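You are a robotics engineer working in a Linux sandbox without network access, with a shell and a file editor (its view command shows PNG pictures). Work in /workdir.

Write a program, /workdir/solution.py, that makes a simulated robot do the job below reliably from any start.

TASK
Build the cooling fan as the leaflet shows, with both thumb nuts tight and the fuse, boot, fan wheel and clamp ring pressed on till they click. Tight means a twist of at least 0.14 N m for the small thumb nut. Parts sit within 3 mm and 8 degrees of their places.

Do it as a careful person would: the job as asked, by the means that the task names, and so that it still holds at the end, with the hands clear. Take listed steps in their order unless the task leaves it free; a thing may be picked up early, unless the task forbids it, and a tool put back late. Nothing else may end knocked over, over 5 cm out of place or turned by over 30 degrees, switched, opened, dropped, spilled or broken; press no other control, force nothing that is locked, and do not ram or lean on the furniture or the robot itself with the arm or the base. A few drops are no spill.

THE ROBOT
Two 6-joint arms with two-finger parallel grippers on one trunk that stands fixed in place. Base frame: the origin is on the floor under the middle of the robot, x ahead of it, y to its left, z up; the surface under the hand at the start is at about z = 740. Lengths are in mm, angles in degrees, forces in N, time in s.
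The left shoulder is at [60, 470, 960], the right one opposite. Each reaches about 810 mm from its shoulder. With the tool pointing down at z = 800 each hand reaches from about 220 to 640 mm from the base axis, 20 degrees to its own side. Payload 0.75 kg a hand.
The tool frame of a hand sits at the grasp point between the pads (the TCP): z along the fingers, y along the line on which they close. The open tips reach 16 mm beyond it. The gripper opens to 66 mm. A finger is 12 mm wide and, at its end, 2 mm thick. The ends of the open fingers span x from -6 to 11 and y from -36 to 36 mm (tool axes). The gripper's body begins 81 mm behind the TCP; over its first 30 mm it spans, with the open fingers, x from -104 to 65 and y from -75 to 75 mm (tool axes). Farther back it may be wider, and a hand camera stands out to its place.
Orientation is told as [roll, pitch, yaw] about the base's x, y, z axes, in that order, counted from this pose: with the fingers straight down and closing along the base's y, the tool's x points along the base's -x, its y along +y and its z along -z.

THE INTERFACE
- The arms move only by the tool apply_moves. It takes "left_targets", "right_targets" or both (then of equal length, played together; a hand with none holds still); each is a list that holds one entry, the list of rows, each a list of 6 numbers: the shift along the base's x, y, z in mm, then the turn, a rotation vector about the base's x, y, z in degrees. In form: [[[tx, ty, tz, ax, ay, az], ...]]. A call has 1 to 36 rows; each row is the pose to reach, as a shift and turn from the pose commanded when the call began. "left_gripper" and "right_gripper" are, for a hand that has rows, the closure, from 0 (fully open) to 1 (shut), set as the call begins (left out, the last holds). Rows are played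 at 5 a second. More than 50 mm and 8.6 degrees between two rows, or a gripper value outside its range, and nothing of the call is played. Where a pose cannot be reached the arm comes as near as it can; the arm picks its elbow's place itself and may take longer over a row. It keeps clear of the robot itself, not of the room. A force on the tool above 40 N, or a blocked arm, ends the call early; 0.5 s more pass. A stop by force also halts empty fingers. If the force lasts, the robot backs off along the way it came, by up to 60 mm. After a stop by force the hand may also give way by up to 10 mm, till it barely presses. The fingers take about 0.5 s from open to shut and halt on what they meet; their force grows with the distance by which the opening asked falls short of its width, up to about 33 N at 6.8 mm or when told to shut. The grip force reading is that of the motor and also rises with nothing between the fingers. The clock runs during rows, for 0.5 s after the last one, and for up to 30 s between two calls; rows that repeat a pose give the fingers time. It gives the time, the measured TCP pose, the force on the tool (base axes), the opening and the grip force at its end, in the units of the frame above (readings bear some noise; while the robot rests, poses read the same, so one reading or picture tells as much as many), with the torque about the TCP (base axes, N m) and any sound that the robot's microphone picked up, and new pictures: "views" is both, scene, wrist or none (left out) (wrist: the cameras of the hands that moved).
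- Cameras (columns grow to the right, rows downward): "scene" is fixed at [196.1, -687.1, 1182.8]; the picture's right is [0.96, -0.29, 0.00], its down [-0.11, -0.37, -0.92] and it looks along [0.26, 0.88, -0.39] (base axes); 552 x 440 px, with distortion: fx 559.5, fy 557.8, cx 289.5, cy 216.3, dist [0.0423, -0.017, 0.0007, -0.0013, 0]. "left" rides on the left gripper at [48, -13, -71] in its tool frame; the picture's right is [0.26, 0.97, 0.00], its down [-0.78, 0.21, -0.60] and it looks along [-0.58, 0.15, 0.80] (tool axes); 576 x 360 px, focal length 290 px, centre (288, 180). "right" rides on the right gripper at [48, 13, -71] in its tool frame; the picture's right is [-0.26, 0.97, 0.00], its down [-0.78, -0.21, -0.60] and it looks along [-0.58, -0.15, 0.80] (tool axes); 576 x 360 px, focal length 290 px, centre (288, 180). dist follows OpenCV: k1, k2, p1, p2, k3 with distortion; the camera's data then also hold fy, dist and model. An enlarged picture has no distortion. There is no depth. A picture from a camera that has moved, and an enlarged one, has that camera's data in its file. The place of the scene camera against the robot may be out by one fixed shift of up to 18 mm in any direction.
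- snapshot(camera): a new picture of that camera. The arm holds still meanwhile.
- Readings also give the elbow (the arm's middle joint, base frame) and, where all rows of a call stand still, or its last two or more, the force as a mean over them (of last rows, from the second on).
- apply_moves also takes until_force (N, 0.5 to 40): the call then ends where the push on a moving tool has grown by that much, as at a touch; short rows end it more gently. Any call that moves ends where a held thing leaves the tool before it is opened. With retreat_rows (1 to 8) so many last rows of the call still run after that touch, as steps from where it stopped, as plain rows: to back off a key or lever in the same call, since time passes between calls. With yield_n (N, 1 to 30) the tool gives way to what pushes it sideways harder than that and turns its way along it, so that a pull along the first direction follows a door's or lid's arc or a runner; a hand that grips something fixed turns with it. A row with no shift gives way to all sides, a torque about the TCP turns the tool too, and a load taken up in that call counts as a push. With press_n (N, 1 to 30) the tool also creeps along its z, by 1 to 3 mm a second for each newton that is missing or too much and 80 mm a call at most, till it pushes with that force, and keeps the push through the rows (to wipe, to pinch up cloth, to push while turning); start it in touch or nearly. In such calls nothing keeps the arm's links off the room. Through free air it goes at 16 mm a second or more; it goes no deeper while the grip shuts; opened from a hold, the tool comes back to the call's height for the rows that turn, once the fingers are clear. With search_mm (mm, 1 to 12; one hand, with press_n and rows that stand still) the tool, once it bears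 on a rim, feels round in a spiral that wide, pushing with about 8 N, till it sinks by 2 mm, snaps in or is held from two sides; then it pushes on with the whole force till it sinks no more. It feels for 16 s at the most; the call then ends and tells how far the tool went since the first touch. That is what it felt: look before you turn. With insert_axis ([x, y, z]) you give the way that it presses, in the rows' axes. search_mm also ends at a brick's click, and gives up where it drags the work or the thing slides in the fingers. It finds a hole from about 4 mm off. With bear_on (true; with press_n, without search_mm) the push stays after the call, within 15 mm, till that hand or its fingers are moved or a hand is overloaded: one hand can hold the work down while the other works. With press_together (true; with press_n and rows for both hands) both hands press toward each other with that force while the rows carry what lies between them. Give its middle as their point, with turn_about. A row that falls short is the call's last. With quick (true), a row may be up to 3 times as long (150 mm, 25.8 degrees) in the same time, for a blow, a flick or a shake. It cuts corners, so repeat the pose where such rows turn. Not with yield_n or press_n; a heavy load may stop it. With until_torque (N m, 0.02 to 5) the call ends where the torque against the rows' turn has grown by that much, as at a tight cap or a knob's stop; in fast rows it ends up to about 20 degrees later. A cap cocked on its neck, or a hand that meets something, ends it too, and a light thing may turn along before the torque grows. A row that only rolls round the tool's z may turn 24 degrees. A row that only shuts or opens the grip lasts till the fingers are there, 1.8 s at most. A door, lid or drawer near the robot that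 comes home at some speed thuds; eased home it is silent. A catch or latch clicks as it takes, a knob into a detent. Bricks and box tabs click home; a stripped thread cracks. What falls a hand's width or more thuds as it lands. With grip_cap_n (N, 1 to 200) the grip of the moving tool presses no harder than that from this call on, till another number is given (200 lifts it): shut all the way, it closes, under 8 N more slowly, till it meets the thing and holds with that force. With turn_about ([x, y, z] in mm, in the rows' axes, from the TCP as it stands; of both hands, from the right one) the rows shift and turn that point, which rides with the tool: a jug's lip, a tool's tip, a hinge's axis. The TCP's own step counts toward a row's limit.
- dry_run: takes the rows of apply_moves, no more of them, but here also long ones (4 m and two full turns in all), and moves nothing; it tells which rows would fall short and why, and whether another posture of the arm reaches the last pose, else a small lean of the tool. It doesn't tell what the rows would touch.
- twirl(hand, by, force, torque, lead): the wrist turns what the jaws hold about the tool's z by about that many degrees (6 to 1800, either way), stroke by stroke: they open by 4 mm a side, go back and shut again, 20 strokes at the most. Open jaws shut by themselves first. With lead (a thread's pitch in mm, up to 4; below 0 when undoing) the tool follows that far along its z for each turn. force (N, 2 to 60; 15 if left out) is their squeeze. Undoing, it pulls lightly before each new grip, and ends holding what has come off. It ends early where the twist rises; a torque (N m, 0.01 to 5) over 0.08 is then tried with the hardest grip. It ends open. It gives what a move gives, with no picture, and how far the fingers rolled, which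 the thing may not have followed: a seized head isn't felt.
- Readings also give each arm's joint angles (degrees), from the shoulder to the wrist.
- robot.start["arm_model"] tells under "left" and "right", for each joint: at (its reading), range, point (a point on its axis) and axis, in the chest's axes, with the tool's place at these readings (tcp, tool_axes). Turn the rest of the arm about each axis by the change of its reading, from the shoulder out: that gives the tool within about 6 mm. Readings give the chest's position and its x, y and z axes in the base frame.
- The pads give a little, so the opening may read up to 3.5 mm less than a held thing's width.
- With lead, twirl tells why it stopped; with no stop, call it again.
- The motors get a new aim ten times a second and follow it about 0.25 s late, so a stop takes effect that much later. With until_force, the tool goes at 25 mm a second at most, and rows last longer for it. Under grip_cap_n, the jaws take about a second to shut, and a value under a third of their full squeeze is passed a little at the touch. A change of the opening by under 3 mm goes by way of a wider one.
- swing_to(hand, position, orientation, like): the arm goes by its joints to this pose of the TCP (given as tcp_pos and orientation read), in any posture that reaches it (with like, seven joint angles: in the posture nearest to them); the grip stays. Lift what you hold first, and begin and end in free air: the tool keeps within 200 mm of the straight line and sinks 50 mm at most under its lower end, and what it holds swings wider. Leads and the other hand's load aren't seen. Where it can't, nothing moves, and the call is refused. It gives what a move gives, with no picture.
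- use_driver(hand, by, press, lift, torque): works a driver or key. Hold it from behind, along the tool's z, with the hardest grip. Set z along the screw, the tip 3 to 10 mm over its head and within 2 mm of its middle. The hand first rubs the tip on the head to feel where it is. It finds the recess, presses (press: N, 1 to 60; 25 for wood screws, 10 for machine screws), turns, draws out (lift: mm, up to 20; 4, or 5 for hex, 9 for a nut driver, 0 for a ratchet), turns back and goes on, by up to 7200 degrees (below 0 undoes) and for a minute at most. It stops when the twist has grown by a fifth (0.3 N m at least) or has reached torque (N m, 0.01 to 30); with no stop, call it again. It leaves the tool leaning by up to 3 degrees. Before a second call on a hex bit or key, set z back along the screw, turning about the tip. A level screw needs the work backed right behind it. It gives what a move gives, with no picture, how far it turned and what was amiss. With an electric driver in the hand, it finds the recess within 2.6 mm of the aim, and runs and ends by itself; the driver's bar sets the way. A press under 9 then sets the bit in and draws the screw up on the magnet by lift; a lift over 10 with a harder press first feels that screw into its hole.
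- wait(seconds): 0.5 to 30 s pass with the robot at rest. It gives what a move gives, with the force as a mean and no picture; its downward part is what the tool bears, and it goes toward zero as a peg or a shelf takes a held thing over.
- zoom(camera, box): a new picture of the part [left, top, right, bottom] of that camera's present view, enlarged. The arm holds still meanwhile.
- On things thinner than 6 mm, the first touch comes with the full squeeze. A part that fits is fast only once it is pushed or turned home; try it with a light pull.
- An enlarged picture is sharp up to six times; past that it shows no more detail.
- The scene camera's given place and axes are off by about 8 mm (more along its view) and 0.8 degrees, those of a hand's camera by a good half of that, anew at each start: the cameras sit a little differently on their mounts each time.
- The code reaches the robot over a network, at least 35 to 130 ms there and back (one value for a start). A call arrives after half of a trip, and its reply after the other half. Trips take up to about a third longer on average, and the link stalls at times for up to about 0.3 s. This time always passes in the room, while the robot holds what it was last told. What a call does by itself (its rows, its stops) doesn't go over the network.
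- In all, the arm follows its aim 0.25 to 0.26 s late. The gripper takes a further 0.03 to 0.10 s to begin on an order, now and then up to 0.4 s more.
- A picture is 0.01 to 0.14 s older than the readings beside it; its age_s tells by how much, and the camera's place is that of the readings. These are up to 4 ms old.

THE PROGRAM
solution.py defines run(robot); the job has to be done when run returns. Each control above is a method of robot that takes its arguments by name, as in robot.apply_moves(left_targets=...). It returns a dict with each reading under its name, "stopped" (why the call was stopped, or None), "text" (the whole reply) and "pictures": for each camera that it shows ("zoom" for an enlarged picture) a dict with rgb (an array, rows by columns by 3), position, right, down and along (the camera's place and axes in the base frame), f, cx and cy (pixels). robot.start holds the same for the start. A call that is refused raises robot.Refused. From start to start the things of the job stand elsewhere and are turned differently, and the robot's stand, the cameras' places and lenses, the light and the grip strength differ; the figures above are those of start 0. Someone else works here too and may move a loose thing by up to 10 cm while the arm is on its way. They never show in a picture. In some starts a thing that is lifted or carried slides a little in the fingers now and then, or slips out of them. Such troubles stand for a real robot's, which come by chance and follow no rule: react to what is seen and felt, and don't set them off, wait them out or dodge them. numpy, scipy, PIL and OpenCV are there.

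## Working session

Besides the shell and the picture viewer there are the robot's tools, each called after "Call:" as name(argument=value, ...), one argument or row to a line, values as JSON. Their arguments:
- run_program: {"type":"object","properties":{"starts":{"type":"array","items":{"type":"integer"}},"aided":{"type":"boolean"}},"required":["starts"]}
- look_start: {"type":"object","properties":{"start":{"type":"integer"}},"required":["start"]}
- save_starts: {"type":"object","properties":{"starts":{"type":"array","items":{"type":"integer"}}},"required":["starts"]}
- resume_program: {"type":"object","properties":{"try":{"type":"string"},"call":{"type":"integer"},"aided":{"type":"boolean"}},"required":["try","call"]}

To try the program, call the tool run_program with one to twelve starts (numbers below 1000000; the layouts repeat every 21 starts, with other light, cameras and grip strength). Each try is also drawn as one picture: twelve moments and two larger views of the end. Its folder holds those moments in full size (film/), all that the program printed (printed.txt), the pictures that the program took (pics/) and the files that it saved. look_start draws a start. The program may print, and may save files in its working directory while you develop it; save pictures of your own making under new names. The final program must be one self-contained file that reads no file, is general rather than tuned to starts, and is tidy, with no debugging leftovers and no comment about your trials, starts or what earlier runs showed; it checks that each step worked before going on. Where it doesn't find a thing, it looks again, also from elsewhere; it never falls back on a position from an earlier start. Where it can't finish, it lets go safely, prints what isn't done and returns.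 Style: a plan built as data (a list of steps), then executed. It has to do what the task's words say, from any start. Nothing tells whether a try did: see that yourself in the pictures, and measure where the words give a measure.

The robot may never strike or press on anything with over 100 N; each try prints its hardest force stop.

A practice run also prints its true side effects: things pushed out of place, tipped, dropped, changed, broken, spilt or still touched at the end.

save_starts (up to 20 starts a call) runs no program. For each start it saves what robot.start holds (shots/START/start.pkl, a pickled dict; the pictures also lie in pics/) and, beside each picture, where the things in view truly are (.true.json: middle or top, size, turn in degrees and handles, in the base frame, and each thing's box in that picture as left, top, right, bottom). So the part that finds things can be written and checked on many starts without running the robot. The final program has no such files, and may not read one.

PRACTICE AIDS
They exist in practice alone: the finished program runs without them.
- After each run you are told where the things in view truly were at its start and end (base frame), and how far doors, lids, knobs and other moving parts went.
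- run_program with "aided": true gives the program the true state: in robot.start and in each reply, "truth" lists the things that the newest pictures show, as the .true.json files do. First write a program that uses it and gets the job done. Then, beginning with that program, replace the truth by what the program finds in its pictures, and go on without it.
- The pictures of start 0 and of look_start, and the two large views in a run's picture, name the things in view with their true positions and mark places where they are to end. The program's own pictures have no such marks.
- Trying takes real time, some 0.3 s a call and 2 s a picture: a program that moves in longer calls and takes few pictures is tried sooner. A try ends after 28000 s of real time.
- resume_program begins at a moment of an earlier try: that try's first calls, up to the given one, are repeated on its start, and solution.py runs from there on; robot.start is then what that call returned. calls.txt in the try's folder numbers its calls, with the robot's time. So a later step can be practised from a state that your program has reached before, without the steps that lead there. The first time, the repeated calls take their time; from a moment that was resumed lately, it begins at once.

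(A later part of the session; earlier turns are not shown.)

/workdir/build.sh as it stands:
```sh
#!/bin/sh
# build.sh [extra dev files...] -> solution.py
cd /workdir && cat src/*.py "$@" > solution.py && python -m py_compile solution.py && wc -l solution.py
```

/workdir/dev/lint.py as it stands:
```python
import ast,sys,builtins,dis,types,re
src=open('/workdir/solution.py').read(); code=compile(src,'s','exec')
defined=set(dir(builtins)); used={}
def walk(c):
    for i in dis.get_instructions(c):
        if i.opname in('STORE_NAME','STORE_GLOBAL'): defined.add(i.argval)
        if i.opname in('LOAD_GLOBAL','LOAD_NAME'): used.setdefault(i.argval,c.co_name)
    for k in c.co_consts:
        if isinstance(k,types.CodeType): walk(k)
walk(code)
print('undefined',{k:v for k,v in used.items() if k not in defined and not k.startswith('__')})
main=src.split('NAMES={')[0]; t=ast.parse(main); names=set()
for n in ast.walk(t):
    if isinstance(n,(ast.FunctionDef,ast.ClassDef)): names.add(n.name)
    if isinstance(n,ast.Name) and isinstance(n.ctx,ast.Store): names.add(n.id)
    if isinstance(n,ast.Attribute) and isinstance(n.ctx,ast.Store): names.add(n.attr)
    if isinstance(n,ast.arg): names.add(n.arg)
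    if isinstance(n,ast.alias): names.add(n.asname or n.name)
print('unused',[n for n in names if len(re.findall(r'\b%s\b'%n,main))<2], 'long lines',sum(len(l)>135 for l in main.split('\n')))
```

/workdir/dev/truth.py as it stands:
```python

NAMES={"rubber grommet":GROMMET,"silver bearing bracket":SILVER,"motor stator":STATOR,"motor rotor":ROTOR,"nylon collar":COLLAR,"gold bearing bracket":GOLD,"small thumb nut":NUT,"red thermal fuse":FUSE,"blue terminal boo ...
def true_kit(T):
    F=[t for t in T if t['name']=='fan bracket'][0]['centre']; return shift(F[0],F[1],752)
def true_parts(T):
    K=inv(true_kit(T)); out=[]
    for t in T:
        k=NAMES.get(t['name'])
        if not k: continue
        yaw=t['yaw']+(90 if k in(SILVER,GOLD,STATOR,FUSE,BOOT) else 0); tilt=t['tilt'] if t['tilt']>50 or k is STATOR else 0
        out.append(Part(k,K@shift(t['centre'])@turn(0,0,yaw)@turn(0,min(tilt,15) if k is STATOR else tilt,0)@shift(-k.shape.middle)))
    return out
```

```bash
cd /workdir; cat src/30_parts.py; cat src/78_bench.py; cat src/90_run.py
```

```text
# ---------------------------------------------------------------------------
# The kit. Its frame has the origin under the middle of the fan's base, on the board
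# ---------------------------------------------------------------------------

SIDES = (1, -1)
TABLE = -12.0
AXIS_X, STUD_Y, STUD_TOP = -12.0, 32.0, 85.0
BOARD_X, BOARD_Y = (-147.0, 134.0), (-280.5, 280.5)
ROTOR_HOLDER = (68.5, 122.5)
# Brightness, redness and blueness of top faces, against those of the table, and how much the brightness varies.
TINTS = {"green": (-0.18, -0.23, -0.1, 0.2), "blue": (-0.3, -0.36, 0.48, 0.35), "red": (-0.65, 0.92, -0.07, 0.45),
         "black": (-1.0, 0.02, 0.03, 0.55), "white": (0.42, 0.04, 0.0, 0.27), "cream": (0.37, 0.05, -0.04, 0.25),
         "gold": (-0.1, 0.15, -0.63, 0.55), "brass": (-0.12, 0.23, -0.87, 0.75), "copper": (-0.35, 0.56, -0.56, 0.8),
         "iron": (-0.35, 0.0, 0.02, 0.85), "steel": (0.08, 0.02, 0.0, 0.55), "gloss": (-0.8, 0.01, 0.03, 1.1)}


def marking(at, radius, z):
    """A ring that is drawn on a level face."""
    return Piece(circle(at, radius, z, (-0.01, 1), (0, 1), 0, 1.0))


def base():
    studs = [(AXIS_X, side * STUD_Y) for side in SIDES]
    return Shape(
        block((-65, 65), (-75, 75), (2, 14), "slate", 0.3, step=3),
        block((-42.2, 50.2), (-55.1, 55.1), (12, 18), "cream", step=3),
        block((20, 34), (-11.8, 11.8), (17, 32), "cream", step=2),
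        *[tube(2.25, 18, 70, "steel", at, step=1.5) for at in studs],
        *[tube(2.5, 70, STUD_TOP, "steel", at, rounding=(0, 0.8)) for at in studs],
        *[tube(3.5, 12, 15.5, "steel", (56 * a, 66 * b), step=2) for a in SIDES for b in SIDES])


def board():
    mat = [(x, y, -0.3) for x, y in ((-144.5, -278.2), (132, -278.2), (132, 278.2), (-144.5, 278.2))]
    return Shape(
        block(BOARD_X, BOARD_Y, (TABLE - 0.5, -0.3), "green", 1.5, step=6),
        Piece(np.vstack([line(mat[i - 1], mat[i], step=6) for i in range(4)])),
        *[block((16.5, 87.5), (y - 4, y + 4), (0, 9), "wood", step=2) for y in (186, 236)],
        tube(7.7, 0, 10, "wood", ROTOR_HOLDER, bore=2.8, step=1.5),
        tube(2.4, 0, 12, "wood", (59, -201), step=1.5))


BASE, BOARD = base(), board()
# The space in which the leaflet stands, behind the board and leaning back.
LEAFLET = Shape(hull([(x + 0.45 * z, y, z) for x in (144, 400) for y in (-200, 380) for z in (-30, 400)]))


def bracket(colour, legs, bar, boss, cone):
    bush = spokes(4.3, 2)
    return Shape(
        Piece(np.zeros((0, 14)), np.c_[bush * 4.3 + boss[1] * UP, bush * 0 + UP], "brass" if cone else colour),
        *[tube(7.5, 0, legs, colour, (0, side * STUD_Y), bore=2.8, rounding=(0.5, 0.5)) for side in SIDES],
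        *[block((-6, 6), (6 * side, 28 * side), bar, colour, 0.8) for side in SIDES],
        tube(9.4, *boss, colour, bore=2.7, mouth=(0, cone), rounding=(0.5, 0.5)))


def stator():
    pieces = [block((-20, 20), (-40, 40), (0, 16), "iron", step=1.5), marking((0, 0), 15.7, 16),
              block((24, 51), (-17, 17), (-6.5, 22.5), "copper", 3, step=1.5),
              block((29, 47), (-18, 18), (22, 24), "cream", step=1.5)]
    for side in SIDES:
        pieces += [block((19, 46), (18 * side, 29 * side), (0, 16), "iron", step=1.5),
                   block((21, 54), (17.3 * side, 19 * side), (-8, 24), "cream", step=1.5),
                   block((37.6, 38.4), (8.6 * side, 13.4 * side), (24, 31), "brass"),
                   marking((0, side * STUD_Y), 3, 16)]
    return Shape(*pieces)


def blade_points(blade, outward, across):
    """Points on a blade of the fan wheel; outward and across run from 0 to 1."""
    outward, across = (grid.ravel() for grid in np.meshgrid(outward, across))
    angle = np.radians(72 * blade + (4.2 * outward - 34) * (1 - across) + (16.6 + 14 * outward) * across)
    radius = 10 + 42 * outward
    return np.c_[radius * np.cos(angle), radius * np.sin(angle), 11 + 11.7 * across]


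def wheel():
    pieces = [tube(10, 0, 32.1, "cream", rounding=(0, 0.4)), tube(6.05, 31, 41, "cream", rounding=(0, 0.8))]
    steps = np.linspace(0, 1, 17)
    for blade in range(5):
        rims = blade_points(blade, steps, 0), blade_points(blade, steps, 1), blade_points(blade, 1, steps)
        face = blade_points(blade, steps[1::2], steps[1::2])
        pieces.append(Piece(np.vstack([line(a, b, step=9) for rim in rims for a, b in zip(rim, rim[1:])]),
                            np.c_[face, face * 0 + UP], "cream"))
        pieces += [hull(blade_points(blade, span, (0, 0.5, 1)), slack=0.25) for span in ((0, 0.4), (0.4, 1))]
    return Shape(*pieces)


def rotor():
    return Shape(tube(15, 10.4, 26.8, "iron", rounding=(0.8, 0.8)), marking((0, 0), 8.9, 26.8),
                 tube(2.4, 0, 82, "steel", rounding=(0.6, 0.6)))


def nut():
    return Shape(tube(11, 9, 19.1, "brass", bore=2.8, rounding=(1.5, 1.5), step=0.8), marking((0, 0), 10.1, 19.1),
                 tube(6.5, 0, 10, "brass", bore=2.9, mouth=(1.2, 0), rounding=(0.5, 0), step=0.8))


def sleeve(radius, height, colour, bore):
    return Shape(tube(radius, 0, height, colour, bore=bore, mouth=(1, 1), rounding=(0.6, 0.6), step=0.6))


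def cap(colour):
    slot = [(1.2 * x, 2.8 * y, 0) for x, y in ((-1, -1), (1, -1), (1, 1), (-1, 1))]
    return Shape(block((-5.5, 5.5), (-5.5, 5.5), (0, 17), colour, 1, step=0.6),
                 Piece(np.vstack([line(slot[i - 1], slot[i], -UP, (0.01, 0.01, -1), step=0.6) for i in range(4)])))


@dataclass
class Pinch:
    """A place where the fingers can take a part, coming from one of some azimuths.

    The pads may be set off from that place along the tool's axes. A roll of 90 makes them close along the part's axis.
    """
    point: tuple
    width: float
    azimuths: tuple = (0,)
    cost: float = 0.0
    offset: tuple = (0, 0, 0)
    roll: float = 0.0


@dataclass(eq=False)
class Kind:
    """A kind of part. It looks the same in so many spins about its axis, can lie at these tilts and be propped up at others.

    The crown is the height at which the fingertips can press it down, and their opening for that.
    """
    name: str
    shape: Shape
    spins: int
    tilts: tuple
    pinches: list
    crown: tuple
    reversible: bool = False
    leans: tuple = ()
    slotted: bool = False
    weight: float = 0.0

    def flips(self):
        return [np.eye(4), shift(2 * self.shape.middle[2] * UP) @ turn(0, 180, 0)][:1 + self.reversible]

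    def twins(self):
        return np.array([flip @ turn(0, 0, 360 * k / self.spins) for flip in self.flips for k in range(self.spins)])

    def twin(self, pose, like):
        """Of the poses in which the part looks the same, the one that is turned most like another."""
        pose = min((pose @ flip for flip in self.flips), key=lambda twin: angle_between(twin[:3, 2], like[:3, 2]))
        between = pose[:3, :3].T @ like[:3, :3]
        spin = heading((between[0, 0] + between[1, 1], between[1, 0] - between[0, 1]))
        return pose @ turn(0, 0, spin if self.spins == ROUND else spin - wrap(spin, 360 / self.spins))

    def lying(self, spot, yaw, tilt):
        """The pose of the part as it rests on a spot."""
        pose = turn(0, 0, yaw) @ turn(0, tilt, 0) @ shift(-self.shape.middle)
        return shift(spot - UP * apply(pose, self.shape.cloud)[:, 2].min()) @ pose

    def laid_flat(self, pose, floor):
        """The nearest pose in which the part rests on a level floor."""
        twins = [*self.twins, *(self.twins @ turn(0, 0, 90) if self.slotted else ())]
        ups = [pose[:3, :3] @ (turn(0, tilt, 0) @ twin)[2, :3] for tilt in self.tilts for twin in twins]
        middle = shift(apply(pose, self.shape.middle))
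        pose = middle @ swing(max(ups, key=lambda up: up[2]), UP) @ inv(middle) @ pose
        return shift(0, 0, floor - apply(pose, self.shape.cloud)[:, 2].min()) @ pose


def ground(points, margin=0.0):
    """The height of the board or the table under some points."""
    x, y = points[..., 0], points[..., 1]
    return np.where((x > BOARD_X[0] - margin) & (x < BOARD_X[1] + margin) & (abs(y) < BOARD_Y[1] + margin), 0.0, TABLE)


def boss_pinches(height, boss, bar):
    """A bracket is taken across its boss; lying on its side, by the boss's ends or by the rim that stands over the bar."""
    return [*[Pinch((0, 0, height), 18.8, {90 - skew, 90 + skew}, skew / 15) for skew in (0, 10, 20)],
            Pinch((0, 0, np.mean(boss)), np.ptp(boss), (0, 180), 3.0, (0, 0, -1), 90),
            Pinch((0, 0, bar + 4.8), 18.8, (0,), 6.0, (-1.5, 0, 0))]


ROUND = 24
CAP_PINCHES = [Pinch((0, 0, 11.5), 11, (0, 90)), Pinch((0, 0, 14), 11, (0, 90), 1.5, (-2.5, 0, 0)),
               Pinch((0, 0, 11.5), 14.8, (45, 135), 18.0), Pinch((0, 0, 14), 14.8, (45, 135), 19.5, (-2.5, 0, 0)),
               *[Pinch((0, 0, height), 11, (0, 90), 3.0, (-1.5, 0, -2.5)) for height in (5, 12)],
               Pinch((0, 0, 8.5), 17, (0, 180), 4.0, (0, 0, -1), 90)]
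GROMMET = Kind("grommet", sleeve(8, 10, "black", 2.8), ROUND, (0, 90), [Pinch((0, 0, 6.5), 16)], (10, 9.5), True, (45,))
COLLAR = Kind("collar", sleeve(6.4, 8, "white", 2.8), ROUND, (0, 90), [Pinch((0, 0, 5.7), 12.8)], (8, 8.5), True, (45,))
RING = Kind("clamp ring", sleeve(9.8, 9, "gloss", 5.9), ROUND, (0, 90), [Pinch((0, 0, z), 19.6) for z in (6.2, 2.8)], (9, 15),
            True, (45,))
SILVER = Kind("silver bracket", bracket("steel", 12, (0, 8), (0, 10.5), 3.1), 2, (0, 90, 180),
              boss_pinches(6.7, (0, 10.5), 8), (10.5, 13))
GOLD = Kind("gold bracket", bracket("gold", 18, (10, 18), (10, 21), 0), 2, (0, 90, 180),
            boss_pinches(16, (10, 21), 18), (21, 12))
FUSE = Kind("fuse", cap("red"), 2, (0, 90, 180), CAP_PINCHES, (17, 2), slotted=True)
BOOT = Kind("boot", cap("blue"), 2, (0, 90, 180), CAP_PINCHES, (17, 2), slotted=True)
WHEEL = Kind("fan wheel", wheel(), 5, (0,),
             [Pinch((0, 0, 28.5), 20, range(0, 72, 12)), Pinch((0, 0, 37.5), 12, range(0, 72, 12), 1.5)], (41, 2), leans=(18,))
STATOR = Kind("stator", stator(), 1, (-11,), [Pinch((26, 0, 21.3), 38, (0, 180)), Pinch((26, 0, 22.6), 38, (0, 180), 0.4)],
              (16, 35), leans=(5, 24), weight=2.8)
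ROTOR = Kind("rotor", rotor(), ROUND, (0, 90), [Pinch((0, 0, height), 4.8, offset=(0, 0, 2)) for height in (40, 70)], (26.8, 14),
             weight=1.0)
NUT = Kind("thumb nut", nut(), ROUND, (0, 64, 90, 180), [Pinch((0, 0, 14.8), 22), Pinch((0, 0, 12.5), 22, cost=1.5)], (19.1, 11))
KIT = {GROMMET: 2, SILVER: 1, STATOR: 1, ROTOR: 1, COLLAR: 1, GOLD: 1, NUT: 2, FUSE: 1, BOOT: 1, WHEEL: 1, RING: 1}



# ---------------------------------------------------------------------------
# Bringing the work within easy reach
# ---------------------------------------------------------------------------

MOST_DRAWN = 45.0
DRAG_FORCE = 11.0
# How far the two tabs and the coil may be from the left or else the right shoulder for the fingers to have room.
EASY_REACH = {(26, 11, 0): (695, 657), (26, -11, 0): (657, 695), (14, 0, 0): (668, 668)}


def overreach(world, base):
    return max(min(norm((apply(base, place) - arm.shoulder[:3, 3])[:2]) - reach for arm, reach in zip(world.arms, reaches))
               for place, reaches in EASY_REACH.items())


def is_under(part, base):
    return not part.fitted and (abs(apply(inv(base), part.cloud)[:, :2]) < (79, 89)).all(1).any()


def is_behind(part, base):
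    x, y, _ = apply(inv(base), part.middle)
    return not part.fitted and not part.kind.weight and x > 65 and abs(y) < 110


def plan_drag(world):
    """The arm that should draw the base nearer and the way to draw it, or no arm."""
    options = [(max(overreach(world, world.base), 0), None, np.zeros(3))]
    for arm, swerve, length in itertools.product(world.arms, (-30, -15, 0, 15, 30), np.arange(MOST_DRAWN, 15, -4)):
        way = apply(turn(0, 0, heading(arm.shoulder[:3, 3]) + swerve), (length, 0, 0))
        base = shift(way) @ world.base
        if norm(base[:2, 3]) < MOST_DRAWN + 1:
            clearing = sum(6 + 14 * part.kind.weight for part in world.parts if is_under(part, base))
            options.append((max(overreach(world, base), 0) + 5 + clearing + (length + abs(swerve)) / 20, arm, way))
    return min(options, key=lambda option: option[0])[1:]


def drag_base(world, arm, way):
    """Take a stud between the fingers and slide the base along the board."""
    stud, cloud = apply(world.base, (AXIS_X, arm.side * STUD_Y, 60)), world.obstacles()
    tools = [shift(stud) @ leaning(heading(stud - arm.shoulder[:3, 3]) + swerve, lean) @ shift(0, 0, 4) @ inv(PADS)
             for swerve in (-15, 0, 15) for lean in range(25, 56, 5)]
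    costs = [posture_cost(arm, tool) + posture_cost(arm, backed(tool, HOVER))
             + crowding(min(hand_gaps(arm, 22, [backed(tool, HOVER), tool, shift(way) @ tool], cloud))) for tool in tools]
    if np.isinf(min(costs)):
        raise Trouble("the fingers don't reach the stud", np.inf)
    tool = tools[np.argmin(costs)]
    approach(world, arm, [backed(tool, HOVER), shift(way) @ tool], FULL_WIDTH)
    world.look((arm, [stud], 60))
    arm.glide(tool, 8, 22)
    arm.settle(tool @ PADS, PADS, 1.5)
    arm.grip(0)
    start = arm.pose
    if arm.width > SHUT:
        path = arm.joints_for(line_to(start, shift(way) @ start, 5))
        arm.follow(path, touching=True, strain=arm.strain(PADS, DRAG_FORCE * unit(way)))
        arm.follow([arm.joints], touching=True)
        moved = (arm.pose @ PADS - start @ PADS)[:3, 3] * (1, 1, 0)
        trailing = turn(0, 0, np.cross(moved, world.base[:3, 3] - stud)[2] / 130)
        world.place_base(shift(stud + moved) @ trailing @ shift(-stud) @ world.base)
    arm.grip(22)
    arm.glide(backed(arm.pose, HOVER + 20), 12, FULL_WIDTH)
    world.look((arm, world.fan.cloud, 0))
    if norm(apply(world.base, (AXIS_X, arm.side * STUD_Y, 60)) - stud) < 5:
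        raise Trouble("the base doesn't slide", 4)


def arrange_bench(world, _):
    """Fetch the parts that the motor is going to hide, and draw the base nearer if it stands far."""
    empty_hands(world)
    arm, way = plan_drag(world)
    for part in world.resting():
        if (is_behind(part, world.base) or arm and is_under(part, shift(way) @ world.base)) and move_aside(world, part):
            return False
    if arm:
        drag_base(world, arm, way)
    return not arm


# ---------------------------------------------------------------------------
# The plan, as the leaflet shows it
# ---------------------------------------------------------------------------

PLAN = [
    Step("find the fan's base", get_ready),
    Step("put a grommet on the left stud", fit_part, GROMMET, shift(AXIS_X, STUD_Y, 18), (67,), 14, slides=8),
    Step("put a grommet on the right stud", fit_part, GROMMET, shift(AXIS_X, -STUD_Y, 18), (67,), 14, slides=8),
    Step("put the silver bracket on the studs", fit_part, SILVER, shift(AXIS_X, 0, 28), (57, 42), 8, slides=24),
    Step("bring the work within easy reach", arrange_bench, optional=True),
    Step("put the stator on the studs", fit_part, STATOR, shift(AXIS_X, 0, 40), (45, 30), 6.5, slides=20),
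    Step("set the rotor into the stator", fit_part, ROTOR, shift(AXIS_X, 0, 29.5), (17,), 6.5, slides=4),
    Step("put the collar on the shaft", fit_part, COLLAR, shift(AXIS_X, 0, 56.4), (55,), 8, slides=30),
    Step("put the gold bracket on", fit_part, GOLD, shift(AXIS_X, 0, 56), (46, 29, 14), 8, slides=4),
    Step("start a thumb nut on the left stud", fit_part, NUT, shift(AXIS_X, STUD_Y, 79), (6,), 6.5),
    Step("tighten the left thumb nut", tighten, NUT, shift(AXIS_X, STUD_Y, 74)),
    Step("start a thumb nut on the right stud", fit_part, NUT, shift(AXIS_X, -STUD_Y, 79), (6,), 6.5),
    Step("tighten the right thumb nut", tighten, NUT, shift(AXIS_X, -STUD_Y, 74)),
    Step("press the fuse on the left tab", fit_part, FUSE, shift(26, 11, 64), (7,), 10, slides=4, clicks=True),
    Step("press the boot on the right tab", fit_part, BOOT, shift(26, -11, 64), (7,), 10, slides=4, clicks=True),
    Step("press the fan wheel on the shaft", fit_part, WHEEL, shift(AXIS_X, 0, 90), (22,), 10, clicks=True),
    Step("press the clamp ring on the wheel", fit_part, RING, shift(AXIS_X, 0, 122), (9,), 10, clicks=True),
]


def recover(world):
    """Come clear of the bench, and see whether the hands still hold what they did."""
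    world.pause(1.0)
    for arm in world.arms:
        for attempt in range(8):
            if arm.part and arm.width < SHUT:
                world.lose(arm.part)
                arm.part = None
            if room_at(arm, arm.joints, arm.width, world.obstacles()) > 14:
                break
            with contextlib.suppress(Trouble):
                if not arm.part and attempt == 0 and arm.width > SHUT:
                    arm.grip(arm.width + 6, grip_cap_n=200)
                arm.glide(shift(0, 0, 14) @ arm.pose if arm.part else backed(arm.pose, 14), 6)
        if not arm.order_is_known:
            with contextlib.suppress(Trouble):
                arm.swing_to(raised(arm, arm.joints, arm.pose[2, 3] + 20))


def carry_out(world, step):
    """Work on a step till it is done; gives the last trouble if there has been too much of it."""
    patience, trouble = 12.0, Trouble("it takes too long")
    for arm in world.arms:
        arm.clicked = False
    while patience > 0:
        patience -= 0.15
        try:
            if step.action(world, step):
                return None
        except Trouble as error:
            patience, trouble = patience - error.weight, error
            recover(world)
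    return trouble


def withdraw(world):
    """Put down what is held and take the hands clear."""
    for arm in world.arms:
        for _ in range(3):
            try:
                if arm.part:
                    put_away(world, arm)
                travel(world, arm, home(arm))
                stand_back(world, arm, 0, 36, 400)
                break
            except Trouble:
                recover(world)


def run(robot):
    world = World(robot)
    for done, step in enumerate(PLAN):
        trouble = carry_out(world, step)
        if trouble and not step.optional:
            print(f"Giving up, as {trouble}. Not done:", "; ".join(step.task for step in PLAN[done:]))
            break
    else:
        print("The fan is built.")
    withdraw(world)
```

```bash
cd /workdir; cat src/75_take.py
```

```text
# ---------------------------------------------------------------------------
# Taking a part and putting it down
# ---------------------------------------------------------------------------

def read_slot(part, pose, picture, screens):
    """Look for the slot on the ends of a fuse or boot. Gives how the part's frame has to be turned to suit what is seen."""
    x, y = (grid.ravel() for grid in np.meshgrid(*[np.linspace(-3.8, 3.8, 31)] * 2))
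    other_end, correction = shift(2 * part.shape.middle[2] * UP) @ turn(0, 180, 0), np.eye(4)
    for end in (np.eye(4), other_end):
        points = apply(pose @ end, np.c_[x, y, x * 0 - 0.2])
        if part.slot_seen or angle_between((pose @ end)[:3, 2], points[0] - picture.eye) > 62 or not picture.shows(points, screens).all():
            continue
        light = picture.colours(points).max(1) + 4
        dark = np.clip(0.85 - light / np.median(light), 0, 0.3)
        if dark[np.hypot(x, y) < 3].mean() > 0.03:
            part.slot_seen = True
            across, along = np.diag(np.cov([x, y], aweights=dark))
            return end @ turn(0, 0, 90 * (across > along))
        correction = end @ other_end
    return correction


def inspect(world, arm, part, reach):
    """Look closely at a loose part and note how it lies. Gives whether it is there."""
    pictures = world.look((arm, part.cloud, reach))

    def fitted(guess):
        known = Fit(guess.pose, information=loosened(guess.information, 1.5, 2))
        fits = [refit(world, part, pictures, reach, fused(known, rest)) for rest in world.grounded(guess)]
        return fits[-1] if fits[-1].score > fits[0].score - 0.07 else fits[0]

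    fit = fitted(part)
    if is_doubtful(fit):
        fresh = fit_afresh(world, part, pictures)
        fresh = fitted(Part(part.kind, part.kind.twin(fresh.pose, part.pose))) if fresh.score else fresh
        if fresh.score > fit.score + 0.08:
            fit, part.slot_seen = fresh, False
    if fit.score > 0.36:
        part.pose, part.information = fit.pose, fit.information
        if part.kind.slotted:
            part.pose = part.pose @ read_slot(part, part.pose, pictures[0], world.screens(part))
    return fit.score > 0.36


def keep_in_sight(world, arm, part, reach):
    if not inspect(world, arm, part, reach):
        world.lose(part)
        raise Trouble(f"the {part.kind.name} isn't where it was", 0.7)


def measure_load(world, arm, viewers):
    """See how the part sits in the hand, in which it may have slid or swung. Gives whether it was seen."""
    part, pads = arm.part, arm.pose @ PADS
    cloud = apply(arm.pose @ arm.held, part.shape.cloud)
    pictures = world.look(*[(viewer, np.vstack([cloud, cloud - 15 * UP]), 7) for viewer in viewers])
    information = sureness((1.2, 0.5 * len(viewers), 1), (1.5, 4, 1.5), arm.pose)
    fit = refit(world, part, pictures, 4, Fit(part.pose, information=information))
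    if is_doubtful(fit):
        swung = [pads @ turn(0, angle, 0) @ inv(pads) @ part.pose for angle in range(-90, 91, 5)]
        turns = [pose for picture in pictures for _, pose in slide(part.shape, swung, picture, 10, 0.9, world.screens(part))[:3]]
        starts = [shift(pads[:3, 3] - (pose @ inv(part.pose) @ pads)[:3, 3]) @ pose for pose in turns]
        moved = best_fit(refit(world, part, pictures, 10, Fit(start, information=information / 6)) for start in starts)
        fit = moved if moved.score > max(fit.score, SEEN) + 0.04 else fit
    if fit.score > 0.36:
        part.pose, arm.held = fit.pose, inv(arm.pose) @ fit.pose
    return fit.score > 0.36


def show_foot(world, arm):
    """Hold the foot of a fuse or boot up to the other hand's camera, to see how its slot runs."""
    viewer, part, options = arm.other, arm.part, []
    ways = np.array([turn(0, tilt, 0) @ turn(0, 0, spin) @ inv(arm.held) for tilt in (55, 70, 85) for spin in range(0, 360, 20)])
    for ahead, aside, azimuth in itertools.product((340, 420), (-90, 0, 90), range(10, 140, 20)):
        focus = apply(world.robot_base, (ahead, aside, 980))
        post, tools = aimed(viewer, focus, azimuth * arm.side, 0, 215), shift(focus) @ turn(0, 0, azimuth * arm.side) @ ways
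        margins = np.minimum(joint_margin(arm.joints_for(tools)), min(joint_margin(viewer.joints_for(post)), 18))
        options += [(margin + tilt_of(tool @ arm.held) / 10 - norm(arm.joints_for(tool) - arm.joints) / 40, tool, post)
                    for margin, tool in zip(margins, tools) if margin > 2]
    for _, tool, post in sorted(options, key=lambda option: -option[0]):
        foot = apply(tool @ arm.held, 7 * spokes(1, 1))
        if (viewer.view_from(post, FULL_WIDTH).shows(foot, [(arm.shape(), tool)]).all()
                and ball_gap(arm.balls(arm.joints_for(tool)), viewer.balls(viewer.joints_for(post))) > 35):
            travel(world, arm, arm.joints_for(tool))
            travel(world, viewer, viewer.joints_for(post), FULL_WIDTH, insist=False)
            world.pause()
            picture = viewer.zoom(part.cloud, 12)
            fit = refit(world, part, [picture], 12, Fit(part.pose, information=sureness(4, 3)))
            if fit.score > 0.3:
                arm.held = arm.held @ read_slot(part, fit.pose, picture, ())
            travel(world, viewer, home(viewer), insist=False)
            break
    part.needs_new_hold = not part.slot_seen


def reach_down(arm, tool):
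    """Bring the open fingers around a part, ending early where they touch the bench."""
    arm.glide(backed(tool, 3.5), 5)
    free = arm.force[2]
    for _ in range(4):
        if arm.settle(tool @ PADS, PADS, 0.9, 1, np.array([1, 1, 0.8, 0.25, 0.25, 0.2])) < 0.9:
            break
        if arm.force[2] > min(free, 5) + 7:
            tool = shift(0, 0, (arm.pose @ PADS - tool @ PADS)[2, 3] + 0.5) @ tool
            arm.edge_toward(tool @ PADS, PADS, np.array([1, 1, 1, 0.25, 0.25, 0.2]))
            break


def grasp(world, part, move):
    arm, pinch, planned = move.arm, move.hold.pinch, move.start @ move.hold.pose

    def start():
        return part.kind.twin(part.pose, move.start)

    def look(reach):
        keep_in_sight(world, arm, part, reach)
        change = norm(difference(start() @ move.hold.pose, planned) * (1, 1, 1, 0.7, 0.7, 0.7))
        if change > 14 or change > 2.5 and np.isinf(table_cost(arm, part.kind, move.hold, start(), world.obstacles(part))[0]):
            raise Trouble(f"the {part.kind.name} lies otherwise than it seemed", 0.4)

    approach(world, arm, [backed(planned, HOVER), planned], FULL_WIDTH)
    for other in world.resting(part):
        if not other.fitted and arm.shape(move.opening).distance(apply(inv(planned), other.cloud)).min() < 9:
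            inspect(world, arm, other, 8)
    look(14)
    arm.glide(backed(start() @ move.hold.pose, 18), width=move.opening)
    look(5)
    part.failed_grips.append(planned)
    reach_down(arm, start() @ move.hold.pose)
    arm.grip(0, grip_cap_n=6)
    for _ in range(3):
        arm.grip(0, grip_cap_n=200)
        if arm.squeeze > 12:
            break
    if not -2.5 < arm.width - pinch.width < 0.4:
        arm.grip(move.opening)
        arm.glide(backed(arm.pose, HOVER))
        part.information = sureness(4, 6)
        keep_in_sight(world, arm, part, 20)
        raise Trouble(f"the fingers missed the {part.kind.name}")
    part.failed_grips.clear()
    held = inv(arm.pose) @ start()
    arm.part, arm.pinch, arm.held = part, pinch, shift(0, -apply(held, pinch.point)[1], 0) @ held
    part.needs_new_hold = False


def draw_nearer(world, arm):
    """Slide a held part along the bench for as long as it is too far out to be lifted."""
    cloud, tool = world.obstacles(), arm.pose
    cloud, inward = cloud[cloud[:, 2] > arm.part.cloud[:, 2].min() + 4], heading(arm.shoulder[:3, 3] - tool[:3, 3])
    steps = [shift(apply(turn(0, 0, inward + swerve), (15, 0, 0.2))) for swerve in (0, -25, 25, -50, 50)]
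    for _ in range(10):
        if arm.is_overloaded:
            tool = max(steps, key=lambda step: min(gap(arm.part.shape, step @ step @ tool @ arm.held, cloud)[1], 12)) @ tool
            arm.follow(arm.joints_for(line_to(arm.pose, tool, 8)), touching=True)
    arm.part.pose = arm.pose @ arm.held


def pick(world, part, move):
    """Take a part and lift it, away from what stands beside it and pulling harder if it is stuck."""
    arm = move.arm
    grasp(world, part, move)
    draw_nearer(world, arm)
    others, start = world.obstacles(), arm.pose
    near = others[cKDTree(part.cloud[:, :2]).query(others[:, :2], distance_upper_bound=5)[0] < 5]
    beside = near[near[:, 2] > part.middle[2]]
    away = (part.middle - beside).sum(0) * (1, 1, 0) / max(len(beside), 1)
    arm.glide(shift(10 * UP + (4 * unit(away) if norm(away) > 5 and part.shape.radius < 20 else 0)) @ start, 6, touching=True)
    for pull in (8, 14, 20, 25, None):
        if arm.pose[2, 3] > start[2, 3] + 4.5:
            break
        if not pull:
            release(world, arm)
            raise Trouble(f"the {part.kind.name} is stuck", 2)
        arm.follow([arm.joints_for(shift(0, 0, 5) @ start)], touching=True, strain=arm.strain(arm.held, pull * UP))
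    arm.glide(shift(0, 0, max(24, near[:, 2].max(initial=0) + 13 - part.cloud[:, 2].min())) @ arm.pose, 10)
    measure_load(world, arm, [arm])


def wiggle(arm, push):
    """Shove the held part to and fro on its studs while bearing down on it."""
    forces = [(3 * x, 3 * y, -push) for x, y in ((1, 0), (-1, 0), (0, 1), (0, -1), (0, 0)) for _ in range(2)]
    arm.follow([arm.joints] * len(forces), touching=True, strain=np.array([arm.strain(arm.held, force) for force in forces]))


def lower(arm, goal, stride, force, threaded=False, astray=np.inf):
    """Lower the held part to a pose, in steps that keep it in line. Gives how far above it the part was stopped."""
    push, width = 0.0, arm.width
    while True:
        if arm.part and arm.width < width - 2:
            arm.part.needs_new_hold, arm.part.slot_seen = True, False
            raise Trouble(f"the {arm.part.kind.name} has turned in the fingers")
        miss = (goal - arm.pose @ arm.held)[:3, 3]
        if -miss[2] < 0.5 or push > force or ((threaded or push > 3) and norm(miss[:2]) > astray):
            return -miss[2]
        step = min(2.5 if push else stride, -miss[2])
        if threaded and push > 3:
            wiggle(arm, push)
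        else:
            aim = shift(*np.clip(miss[:2], -0.7, 0.7) * (push > 3), -miss[2] - step) @ goal
            arm.edge_toward(aim, arm.held, np.array([1, 1, 0.6, 0.3, 0.3, 0.3]), threaded or push > 0, max(push - 1, 0))
        sunk = (goal - arm.pose @ arm.held)[2, 3] - miss[2]
        push = 1.3 * push + 1.5 if sunk < 0.3 * step else max(0.6 * push - 1.5, 0)


def release(world, arm):
    arm.part.pose, arm.part = arm.pose @ arm.held, None
    opening = arm.width + 7
    for _ in range(3):
        with contextlib.suppress(Stopped):
            arm.follow([arm.joints], touching=True)
            arm.grip(opening)
            break
    arm.glide(backed(arm.pose, HOVER), 12)


def put_down(world, arm, end):
    part, tool = arm.part, end @ inv(arm.held)
    approach(world, arm, [shift(0, 0, 28) @ tool, tool])
    measure_load(world, arm, [arm])
    if norm(rotvec(part.kind.twin(end, part.pose) @ inv(part.pose))) < 15:
        tool = part.kind.twin(end, part.pose) @ inv(arm.held)
    lowest = np.vstack([apply(tool @ arm.held, part.shape.cloud), apply(tool, arm.shape().cloud)])
    end = shift(0, 0, (ground(lowest) - lowest[:, 2]).max()) @ tool @ arm.held
    arm.glide(shift(0, 0, 3) @ end @ inv(arm.held), 6)
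    lower(arm, shift(0, 0, -3) @ end, 2, 2)
    release(world, arm)
    part.pose, part.information = placed(end, np.r_[part.pose[:2, 3], end[2, 3]]), sureness(2, 3)
    keep_in_sight(world, arm, part, 18)


def put_away(world, arm):
    """Put the held part down on a free spot, as nearly flat as it can be the way it sits in the hand."""
    part, middle = arm.part, apply(arm.held, arm.part.shape.middle)
    tools = np.array([shift(spot + UP * part.shape.radius) @ leaning(heading(spot - arm.shoulder[:3, 3]), lean) @ shift(-middle)
                      for spot in free_spots(world, part) for lean in range(-40, 51, 5)])
    topple = np.array([min(abs(tilt_of(tool @ arm.held) - abs(tilt)) for tilt in steady_tilts(part.kind)) for tool in tools])
    put_down(world, arm, tools[(posture_cost(arm, tools) + topple / 4).argmin()] @ arm.held)


def empty_hands(world, but=()):
    for arm in world.arms:
        if arm.part and arm.part not in but:
            put_away(world, arm)


def move_aside(world, part):
    """Bring a loose part to a free spot. Gives whether there was a way."""
    move = plan_move(world, part, None)
    if move:
        pick(world, part, move)
        put_down(world, move.arm, move.end)
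    return bool(move)


def make_room(world, part):
    """Move a loose part that keeps the fingers from another one."""
    tree = cKDTree(part.cloud)
    gaps = {other: tree.query(other.cloud)[0].min() for other in world.resting(part) if not other.fitted}
    if not any(move_aside(world, other) for other in sorted(gaps, key=gaps.get) if gaps[other] < 45):
        world.lose(part)
        raise Trouble(f"there is no way to take the {part.kind.name}", 3)
```

```bash
cd /workdir; cat src/80_skills.py src/85_nuts.py; cat dev/marg.py
```

```text
# ---------------------------------------------------------------------------
# Setting a part on its seat, watched from the side by the other hand
# ---------------------------------------------------------------------------

TOE = shift(8.5, 0.0, FINGERTIP[2])
ASTRAY = 4.5
MOST_TAMPS = 4


def post_watcher(world, arm, tools, points):
    """Put the other hand where it sees some points from the side while this one works through the tool poses."""
    watcher, focus = arm.other, points.mean(0)
    busy = np.vstack([arm.balls(joints) for joints in arm.joints_for(tools)])
    screens = [(arm.shape(), tools[0]), (BASE, world.base), *[(part.shape, part.pose) for part in world.parts if part.fitted]]
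    own_view = heading(focus - (tools[0] @ arm.mount)[:3, 3])

    def cost(tool):
        view, awkward = watcher.view_from(tool, FULL_WIDTH), posture_cost(watcher, tool)
        if np.isinf(awkward) or ball_gap(watcher.balls(watcher.joints_for(tool)), busy) < 45 or tool[2, 3] < 110:
            return np.inf
        in_line = np.cos(np.radians(heading(focus - view.eye) - own_view))
        return awkward / 3 + 8 * in_line ** 2 + norm(focus - view.eye) / 60 + 8 * (1 - view.shows(points, screens).mean())

    posts = [facing(watcher, focus, swerve, slope, distance) for swerve in range(-75, 76, 15)
             for slope in (18, 28) for distance in (230, 280, 340, 400)]
    costs, present = [cost(post) for post in posts], cost(watcher.pose)
    for index in np.argsort(costs)[:4]:
        if costs[index] + 1.2 >= present or travel(world, watcher, watcher.joints_for(posts[index]), FULL_WIDTH, insist=False):
            break


class Seating:
    """A held part on its way down to its seat."""

    def __init__(self, world, step, move):
        self.world, self.step, self.move, self.arm, self.part = world, step, move, move.arm, move.arm.part

    def above(self, height):
        return shift(0, 0, height) @ self.part.kind.twin(self.world.base @ self.step.seat, self.arm.pose @ self.arm.held)

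    @property
    def miss(self):
        return difference(self.arm.pose @ self.arm.held, self.above(0))

    def measure(self):
        """Look at the part from both sides. Gives whether it still sits in the hand as the move was planned for."""
        arm, planned = self.arm, inv(self.move.hold.pose)
        self.part.needs_new_hold = not measure_load(self.world, arm, [arm, arm.other])
        change = difference(self.part.kind.twin(arm.held, planned), planned)
        return not self.part.needs_new_hold and norm(change * (1, 1, 1, 0.6, 0.6, 0.6)) < 7

    def make_sure(self):
        if not self.measure():
            raise Trouble(f"the {self.part.kind.name} has slid in the fingers", 0.5)

    def arrive(self):
        world, arm, rise = self.world, self.arm, self.step.gates[0]
        tools = [shift(0, 0, height) @ self.move.end @ inv(arm.held) for height in (rise + 5, rise + 24, 0)]
        approach(world, arm, tools[1:])
        post_watcher(world, arm, tools, apply(tools[0] @ arm.held, self.part.shape.cloud[::8]))
        self.make_sure()
        lower(arm, self.above(rise + 8), 8, 2)

    def line_up(self, gate, threaded):
        lower(self.arm, self.above(gate + 5), 9, self.step.force, threaded, ASTRAY)
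        lower(self.arm, self.above(gate + 2.5), 2.5, 2, threaded, ASTRAY)
        for _ in range(4):
            if norm(self.miss * SIDEWAYS * (1, 1, 0, 1, 1, 1)) < 0.7 or self.miss[2] < gate - 1:
                break
            self.arm.edge_toward(self.above(self.miss[2] - 0.5), self.arm.held, SIDEWAYS, threaded)

    def is_on(self):
        return self.miss[2] < self.step.gates[0] - 3 and norm(self.miss[:2]) < 3.3 and norm(self.miss[3:]) < 12

    def start_on(self):
        """Ease the part onto the tip of its studs, shaft or tab. Gives whether it went."""
        gate, force = self.step.gates[0], self.step.force
        self.line_up(gate, False)
        lower(self.arm, self.above(gate - 4), 2.5, min(force, 10), False, 1.2)
        if self.miss[2] < gate - 2.5:
            lower(self.arm, self.above(max(gate - 7, 0)), 2.5, force, True, ASTRAY)
            self.measure()
        return self.is_on()

    def slide_down(self):
        """Lower the part past the heights at which it may catch. Gives whether it is still on."""
        arm, force, end = self.arm, self.step.force, -0.5 if self.step.clicks else self.move.let_go + 1
        for gate in self.step.gates[1:]:
            for attempt in range(3):
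                if self.miss[2] < gate - 2.5:
                    break
                if attempt:
                    arm.glide(self.above(gate + 5) @ inv(arm.held), 4, touching=True)
                    self.measure()
                if not self.is_on():
                    return False
                self.line_up(gate, True)
                lower(arm, self.above(gate - 4), 2.5, force, True, ASTRAY)
        if lower(arm, self.above(end), 9.0, force, True, ASTRAY) > 3:
            self.measure()
        return self.is_on()

    def descend(self):
        arm = self.arm
        for _ in range(4):
            if not self.is_on():
                self.make_sure()
            if (self.is_on() or self.start_on()) and self.slide_down():
                release(self.world, arm)
                return
            arm.glide(shift(0, 0, self.step.gates[0] + 9 - self.miss[2]) @ arm.pose, 5)
            for each in self.world.arms:
                each.forget(100)
        self.part.needs_new_hold, self.part.slot_seen = True, False
        raise Trouble(f"the {self.part.kind.name} doesn't go on", 2)


def plan_tamp(world, part, drop):
    """The arm and the tool pose with which the fingertips can press a part down by some way."""
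    height, opening = part.kind.crown
    cloud, crown = world.obstacles(part), shift(apply(part.pose, height * UP))
    tools = np.array([crown @ leaning(azimuth, lean) @ inv(TOE) for azimuth in range(-120, 121, 10) for lean in range(0, 66, 5)])
    options = sorted(((cost, arm, tool) for arm in world.arms for cost, tool in zip(posture_cost(arm, tools), tools)),
                     key=lambda option: option[0])
    for cost, arm, tool in options:
        if np.isfinite(cost + posture_cost(arm, backed(tool, HOVER))):
            ways = [backed(tool, HOVER), backed(tool, 15), shift(0, 0, 1) @ tool, shift(0, 0, 1 - drop) @ tool]
            if min(*hand_gaps(arm, opening, ways, cloud), gap(arm.shape(opening), shift(0, 0, 3) @ tool, part.cloud)[1]) > 0.5:
                return arm, tool
    part.tamps = MOST_TAMPS
    raise Trouble(f"the fingertips don't reach the {part.kind.name}", 2)


def seat_miss(world, part, step):
    return difference(part.pose, part.kind.twin(world.base @ step.seat, part.pose))


def check_seat(world, part, step):
    """See where a part that is on its studs or shaft has come to rest. Gives how far it stands proud."""
    seat = part.kind.twin(world.base @ step.seat, part.pose)
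    height = max(part.pose[2, 3] - seat[2, 3], 0) + 4
    for height in (height, step.gates[0]):
        part.pose = seat
        pictures = world.look(*[(arm, np.vstack([part.cloud, part.cloud + height * UP]), 8) for arm in world.arms])
        fit = fit_over(world, part, pictures, seat, height)
        if fit.score > SEEN:
            part.pose = part.kind.twin(fit.pose, seat)
            return (part.cloud - apply(seat, part.shape.cloud))[:, 2].max()
    world.lose(part)
    raise Trouble(f"the {part.kind.name} isn't on its seat")


def bed_down(world, part, step):
    """Check a part that has been let go over its seat, and press it down if it needs that. Gives whether it is home.

    A part whose ends look alike and which doesn't click when it is pressed home is the wrong way up.
    """
    def is_home():
        is_down = check_seat(world, part, step) < 2 + 0.3 * min(part.tamps, 3)
        is_mute = step.clicks and not world.arms[0].clicked
        if is_down and is_mute and part.tamps and part.kind.reversible:
            part.pose, part.has_a_top, part.tamps = part.kind.twin(part.pose, TOOL_DOWN), True, 0
            raise Trouble(f"the {part.kind.name} doesn't click", 2)
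        if part.kind.slotted and abs(seat_miss(world, part, step)[5]) > part.skew_allowed:
            part.tamps, part.skew_allowed = MOST_TAMPS, part.skew_allowed + 0.7
            raise Trouble(f"the {part.kind.name} sits askew")
        return is_down and (not is_mute or part.tamps > 1)

    if min(norm(arm.pose[:3, 3] - part.middle) for arm in world.arms) < 120 and is_home():
        return True
    drop = max(part.pose[2, 3] - step.seat[2, 3], 0)
    arm, tool = plan_tamp(world, part, min(drop, 10))
    approach(world, arm, [backed(tool, HOVER), tool], part.kind.crown[1] + 20)
    post_watcher(world, arm, [backed(tool, HOVER), tool], part.cloud[::8])
    crown = apply(part.pose, part.kind.crown[0] * UP)
    if is_home():
        return True
    tool, arm.held = shift(apply(part.pose, part.kind.crown[0] * UP) - crown) @ tool, TOE
    part.tamps += 1
    arm.glide(backed(tool, 6), 6)
    arm.settle(shift(0, 0, 3.5) @ tool @ TOE, TOE, 0.8)
    arm.grip(part.kind.crown[1], grip_cap_n=6)
    lower(arm, shift(0, 0, -min(drop, 10) - 1.5) @ tool @ TOE, 2.5, min(step.force + 2 * part.tamps, 16))
    arm.glide(backed(arm.pose, 4), 4)
    arm.glide(backed(arm.pose, HOVER), 12, part.kind.crown[1] + 8)
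    arm.grip(part.kind.crown[1] + 20, grip_cap_n=200)
    return False


def is_threaded(world, part, step):
    miss = seat_miss(world, part, step)
    if world.holder(part) or part.has_a_top and tilt_of(part.pose) > 90:
        return False
    return norm(miss[:2]) < 4.5 and -4 < miss[2] < step.gates[0] - 1 and norm(miss[3:] * (1, 1, 0.6)) < 20


def fit_part(world, step):
    """Do the next thing that brings the part of a step onto its seat. Gives whether it is there."""
    parts = [part for part in world.parts if part.kind is step.kind and not part.fitted]
    empty_hands(world, parts)
    if not parts:
        search(world, step)
        return False
    part = min(parts, key=lambda part: (not world.holder(part), len(part.failed_grips) // 2, norm(part.middle - step.seat[:3, 3])))
    threaded, holder = is_threaded(world, part, step), world.holder(part)
    if threaded and part.tamps < MOST_TAMPS:
        if bed_down(world, part, step):
            world.build_in(part, step.seat)
        return part.fitted
    move = plan_move(world, part, step)
    if not move:
        if holder:
            put_away(world, holder)
        else:
            make_room(world, part)
    elif threaded and move.is_last:
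        part.tamps = 0
        grasp(world, part, move)
        Seating(world, step, move).descend()
    elif not holder:
        pick(world, part, move)
        if part.kind.slotted and not part.slot_seen:
            show_foot(world, move.arm)
    elif move.is_last:
        seating = Seating(world, step, move)
        seating.arrive()
        seating.descend()
    else:
        put_down(world, holder, move.end)
    return False

# ---------------------------------------------------------------------------
# Running a nut down: the hand swings about the stud, stroke by stroke
# ---------------------------------------------------------------------------

KNURL = NUT.pinches[0]
NUT_OPENING = KNURL.width + 7
STROKE_STEP = 7.5
PITCH = 0.8
THREAD = 360 * 5 / PITCH
TIGHT = 0.14
TWIST_NOISE = 0.06


def plan_strokes(world, part, seat):
    """The arm and the tool poses, in the seated nut's frame, of the best clockwise stroke."""
    cloud, options = world.obstacles(part), []
    cloud = cloud[cloud[:, 2] > 40]
    for arm, lean in itertools.product(world.arms, range(0, 66, 5)):
        arc = np.array([shift(KNURL.point) @ leaning(azimuth, lean) @ inv(PADS) for azimuth in np.arange(360, 0, -STROKE_STEP)])
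        joints = arm.joints_for(seat @ arc)
        free = (joint_margin(joints) > 6) & (abs(joints - np.roll(joints, 1, 0)).max(1) < 2 * STROKE_STEP)
        free[free] = [min(gap(arm.shape(NUT_OPENING), seat @ tool, cloud)) > 2 for tool in arc[free]]
        for usable, run in itertools.groupby(np.tile(np.arange(len(arc)), 2), free.__getitem__):
            run = list(run)
            spare = max(len(run) - 25, 0)
            run = run[spare // 2:len(run) - (spare + 1) // 2]
            if usable and len(run) > 3:
                options.append((len(run) * (1 - lean / 160), arm, arc[run]))
    if not options:
        raise Trouble("there is no room to turn the nut")
    return max(options, key=lambda option: option[0])[1:]


def tighten(world, step):
    """Turn a nut till it is seen to be down and felt to be stiff. The fingers slip on it well over the twist that is asked for.

    The twist is felt where a stroke ends, which the last strokes do at different places on the knurl.
    """
    seat = world.base @ step.seat
    nut = min((part for part in world.parts if part.kind is NUT), key=lambda part: norm(part.middle - seat[:3, 3]))
    arm, arc = plan_strokes(world, nut, seat)
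    twists = []

    def tools():
        return placed(seat, nut.pose[:3, 3]) @ arc

    def look():
        pictures = world.look((arm, nut.cloud, 15))
        on_stud = placed(seat, np.r_[(world.base @ step.seat)[:2, 3], nut.pose[2, 3]])
        fit = refit(world, nut, pictures, 3, Fit(on_stud, information=sureness((0.5, 0.5, 1), 0.3)))
        if fit.score < 0.36 or norm((fit.pose - on_stud)[:2, 3]) > 2.5:
            raise Trouble("the thumb nut isn't seen on its stud")
        nut.pose = fit.pose

    make_way(world, arm.other)
    travel(world, arm, arm.joints_for(backed(tools()[0], HOVER)), NUT_OPENING)
    look()
    arm.glide(tools()[0], 10)
    while nut.turned < 2.5 * THREAD:
        is_down = nut.pose[2, 3] - seat[2, 3] < 1.5
        sweep = len(arc) - 1 - is_down * (len(twists) % 3)
        arm.settle(tools()[0] @ PADS, PADS, 1.8, 2, np.array([1, 1, 0.7, 0.2, 0.2, 0.1]))
        joints = arm.joints_for(tools()[:sweep + 1])
        arm.follow([arm.joints, arm.joints, *joint_path(joints, 110)], 0, True, quick=True)
        if abs(arm.width - KNURL.width + 1) > 2.5:
            raise Trouble("the fingers missed the thumb nut")
        twists.append(arm.torque[2])
        nut.turned += sweep * STROKE_STEP
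        nut.pose = upright(nut.pose, max(nut.pose[2, 3] - PITCH * sweep * STROKE_STEP / 360, seat[2, 3]))
        count, stiff = (5, TIGHT + TWIST_NOISE) if nut.turned < THREAD + 720 else (12, TIGHT)
        is_tight = is_down and sum(twist > stiff for twist in twists[-count:]) > 2 and twists[-1] > stiff
        arm.follow([*[arm.joints] * (6 if is_tight else 1), *joint_path(joints[::-1], 110)], NUT_OPENING, quick=True)
        if is_tight:
            arm.glide(backed(arm.pose, HOVER))
            return True
        if len(twists) % 4 == 0:
            look()
    raise Trouble("the thumb nut doesn't get tight", np.inf)
from lib import *
from plans import arrange
S=sys.modules['sol']
def upto(L,kind):
    w=fakeworld(L)
    for st in PLAN:
        if st.action is arrange_bench: arrange(w)
        if not st.gates: continue
        if st.kind is kind: return w,st
        w.build_in([p for p in w.parts if p.kind is st.kind and not p.fitted][0],st.seat)
def margin(w,p,st):
    lo,hi=-8,40
    for _ in range(5):
        m=(lo+hi)/2
        for a in w.arms: a.error[6:8]=m*unit((a.shoulder[:3,3]-p.middle)[:2])
        r=plan_move(w,p,None)
        if r: lo=m; best=r
        else: hi=m
    return lo
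if __name__=='__main__':
  for L,kind in ((8,GROMMET),(14,STATOR),(18,WHEEL),(19,NUT),(16,ROTOR)):
    w,st=upto(L,kind); p=max([p for p in w.parts if p.kind is kind],key=lambda p:min(norm(p.middle-a.shoulder[:3,3]) for a in w.arms))
    m=plan_move(w,p,st); T=m.start@m.hold.pose
    print(L,kind.name,p.middle.round(),w.base[:2,3].round(),[round(norm((p.middle-a.shoulder[:3,3])[:2])) for a in w.arms],m.arm.joints_for(T).round(),m.arm.joints_for(backed(T,HOVER)).round(),'lean',round(180-tilt_of(T)),end=' margins ')
    for low in (27,):
        JOINT_LOW[2]=low; print(margin(w,p,st),end=' ')
    JOINT_LOW[2]=27; print()
```

```bash
cd /workdir; ./build.sh dev/truth.py dev/harness.py; python dev/lint.py; cd dev; export OMP_NUM_THREADS=1; (timeout 250 python dry.py 2119 2114 &  timeout 250 python dry.py 4217 4205; wait)
```

```text
2955 solution.py
undefined {}
unused [] long lines 4
4217 L17 27s grasps 13 
2119 L19 32s grasps 8 4:dragl | 9:lost | 9:TROUBLE there is no way to take the thumb nut [carry_out, fit_part, make_room] | 9:lost | 9:TROUBLE there is no way to take the thumb nut [carry_out, fit_part, make_room] | 9:lost | 9:TROUBLE there is no way to take the thumb nut [carry_out, fit_part, make_room] | 9:lost | 9:TROUBLE there is no way to take the thumb nut [carry_out, fit_part, make_room] | 9:GIVEUP there is no way to take the thumb nut
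2114 L14 8s grasps 3 4:dragr | 5:lost | 5:TROUBLE there is no way to take the stator [carry_out, fit_part, make_room] | 5:lost | 5:TROUBLE there is no way to take the stator [carry_out, fit_part, make_room] | 5:lost | 5:TROUBLE there is no way to take the stator [carry_out, fit_part, make_room] | 5:lost | 5:TROUBLE there is no way to take the stator [carry_out, fit_part, make_room] | 5:GIVEUP there is no way to take the stator
4205 L5 28s grasps 16 4:dragr
```

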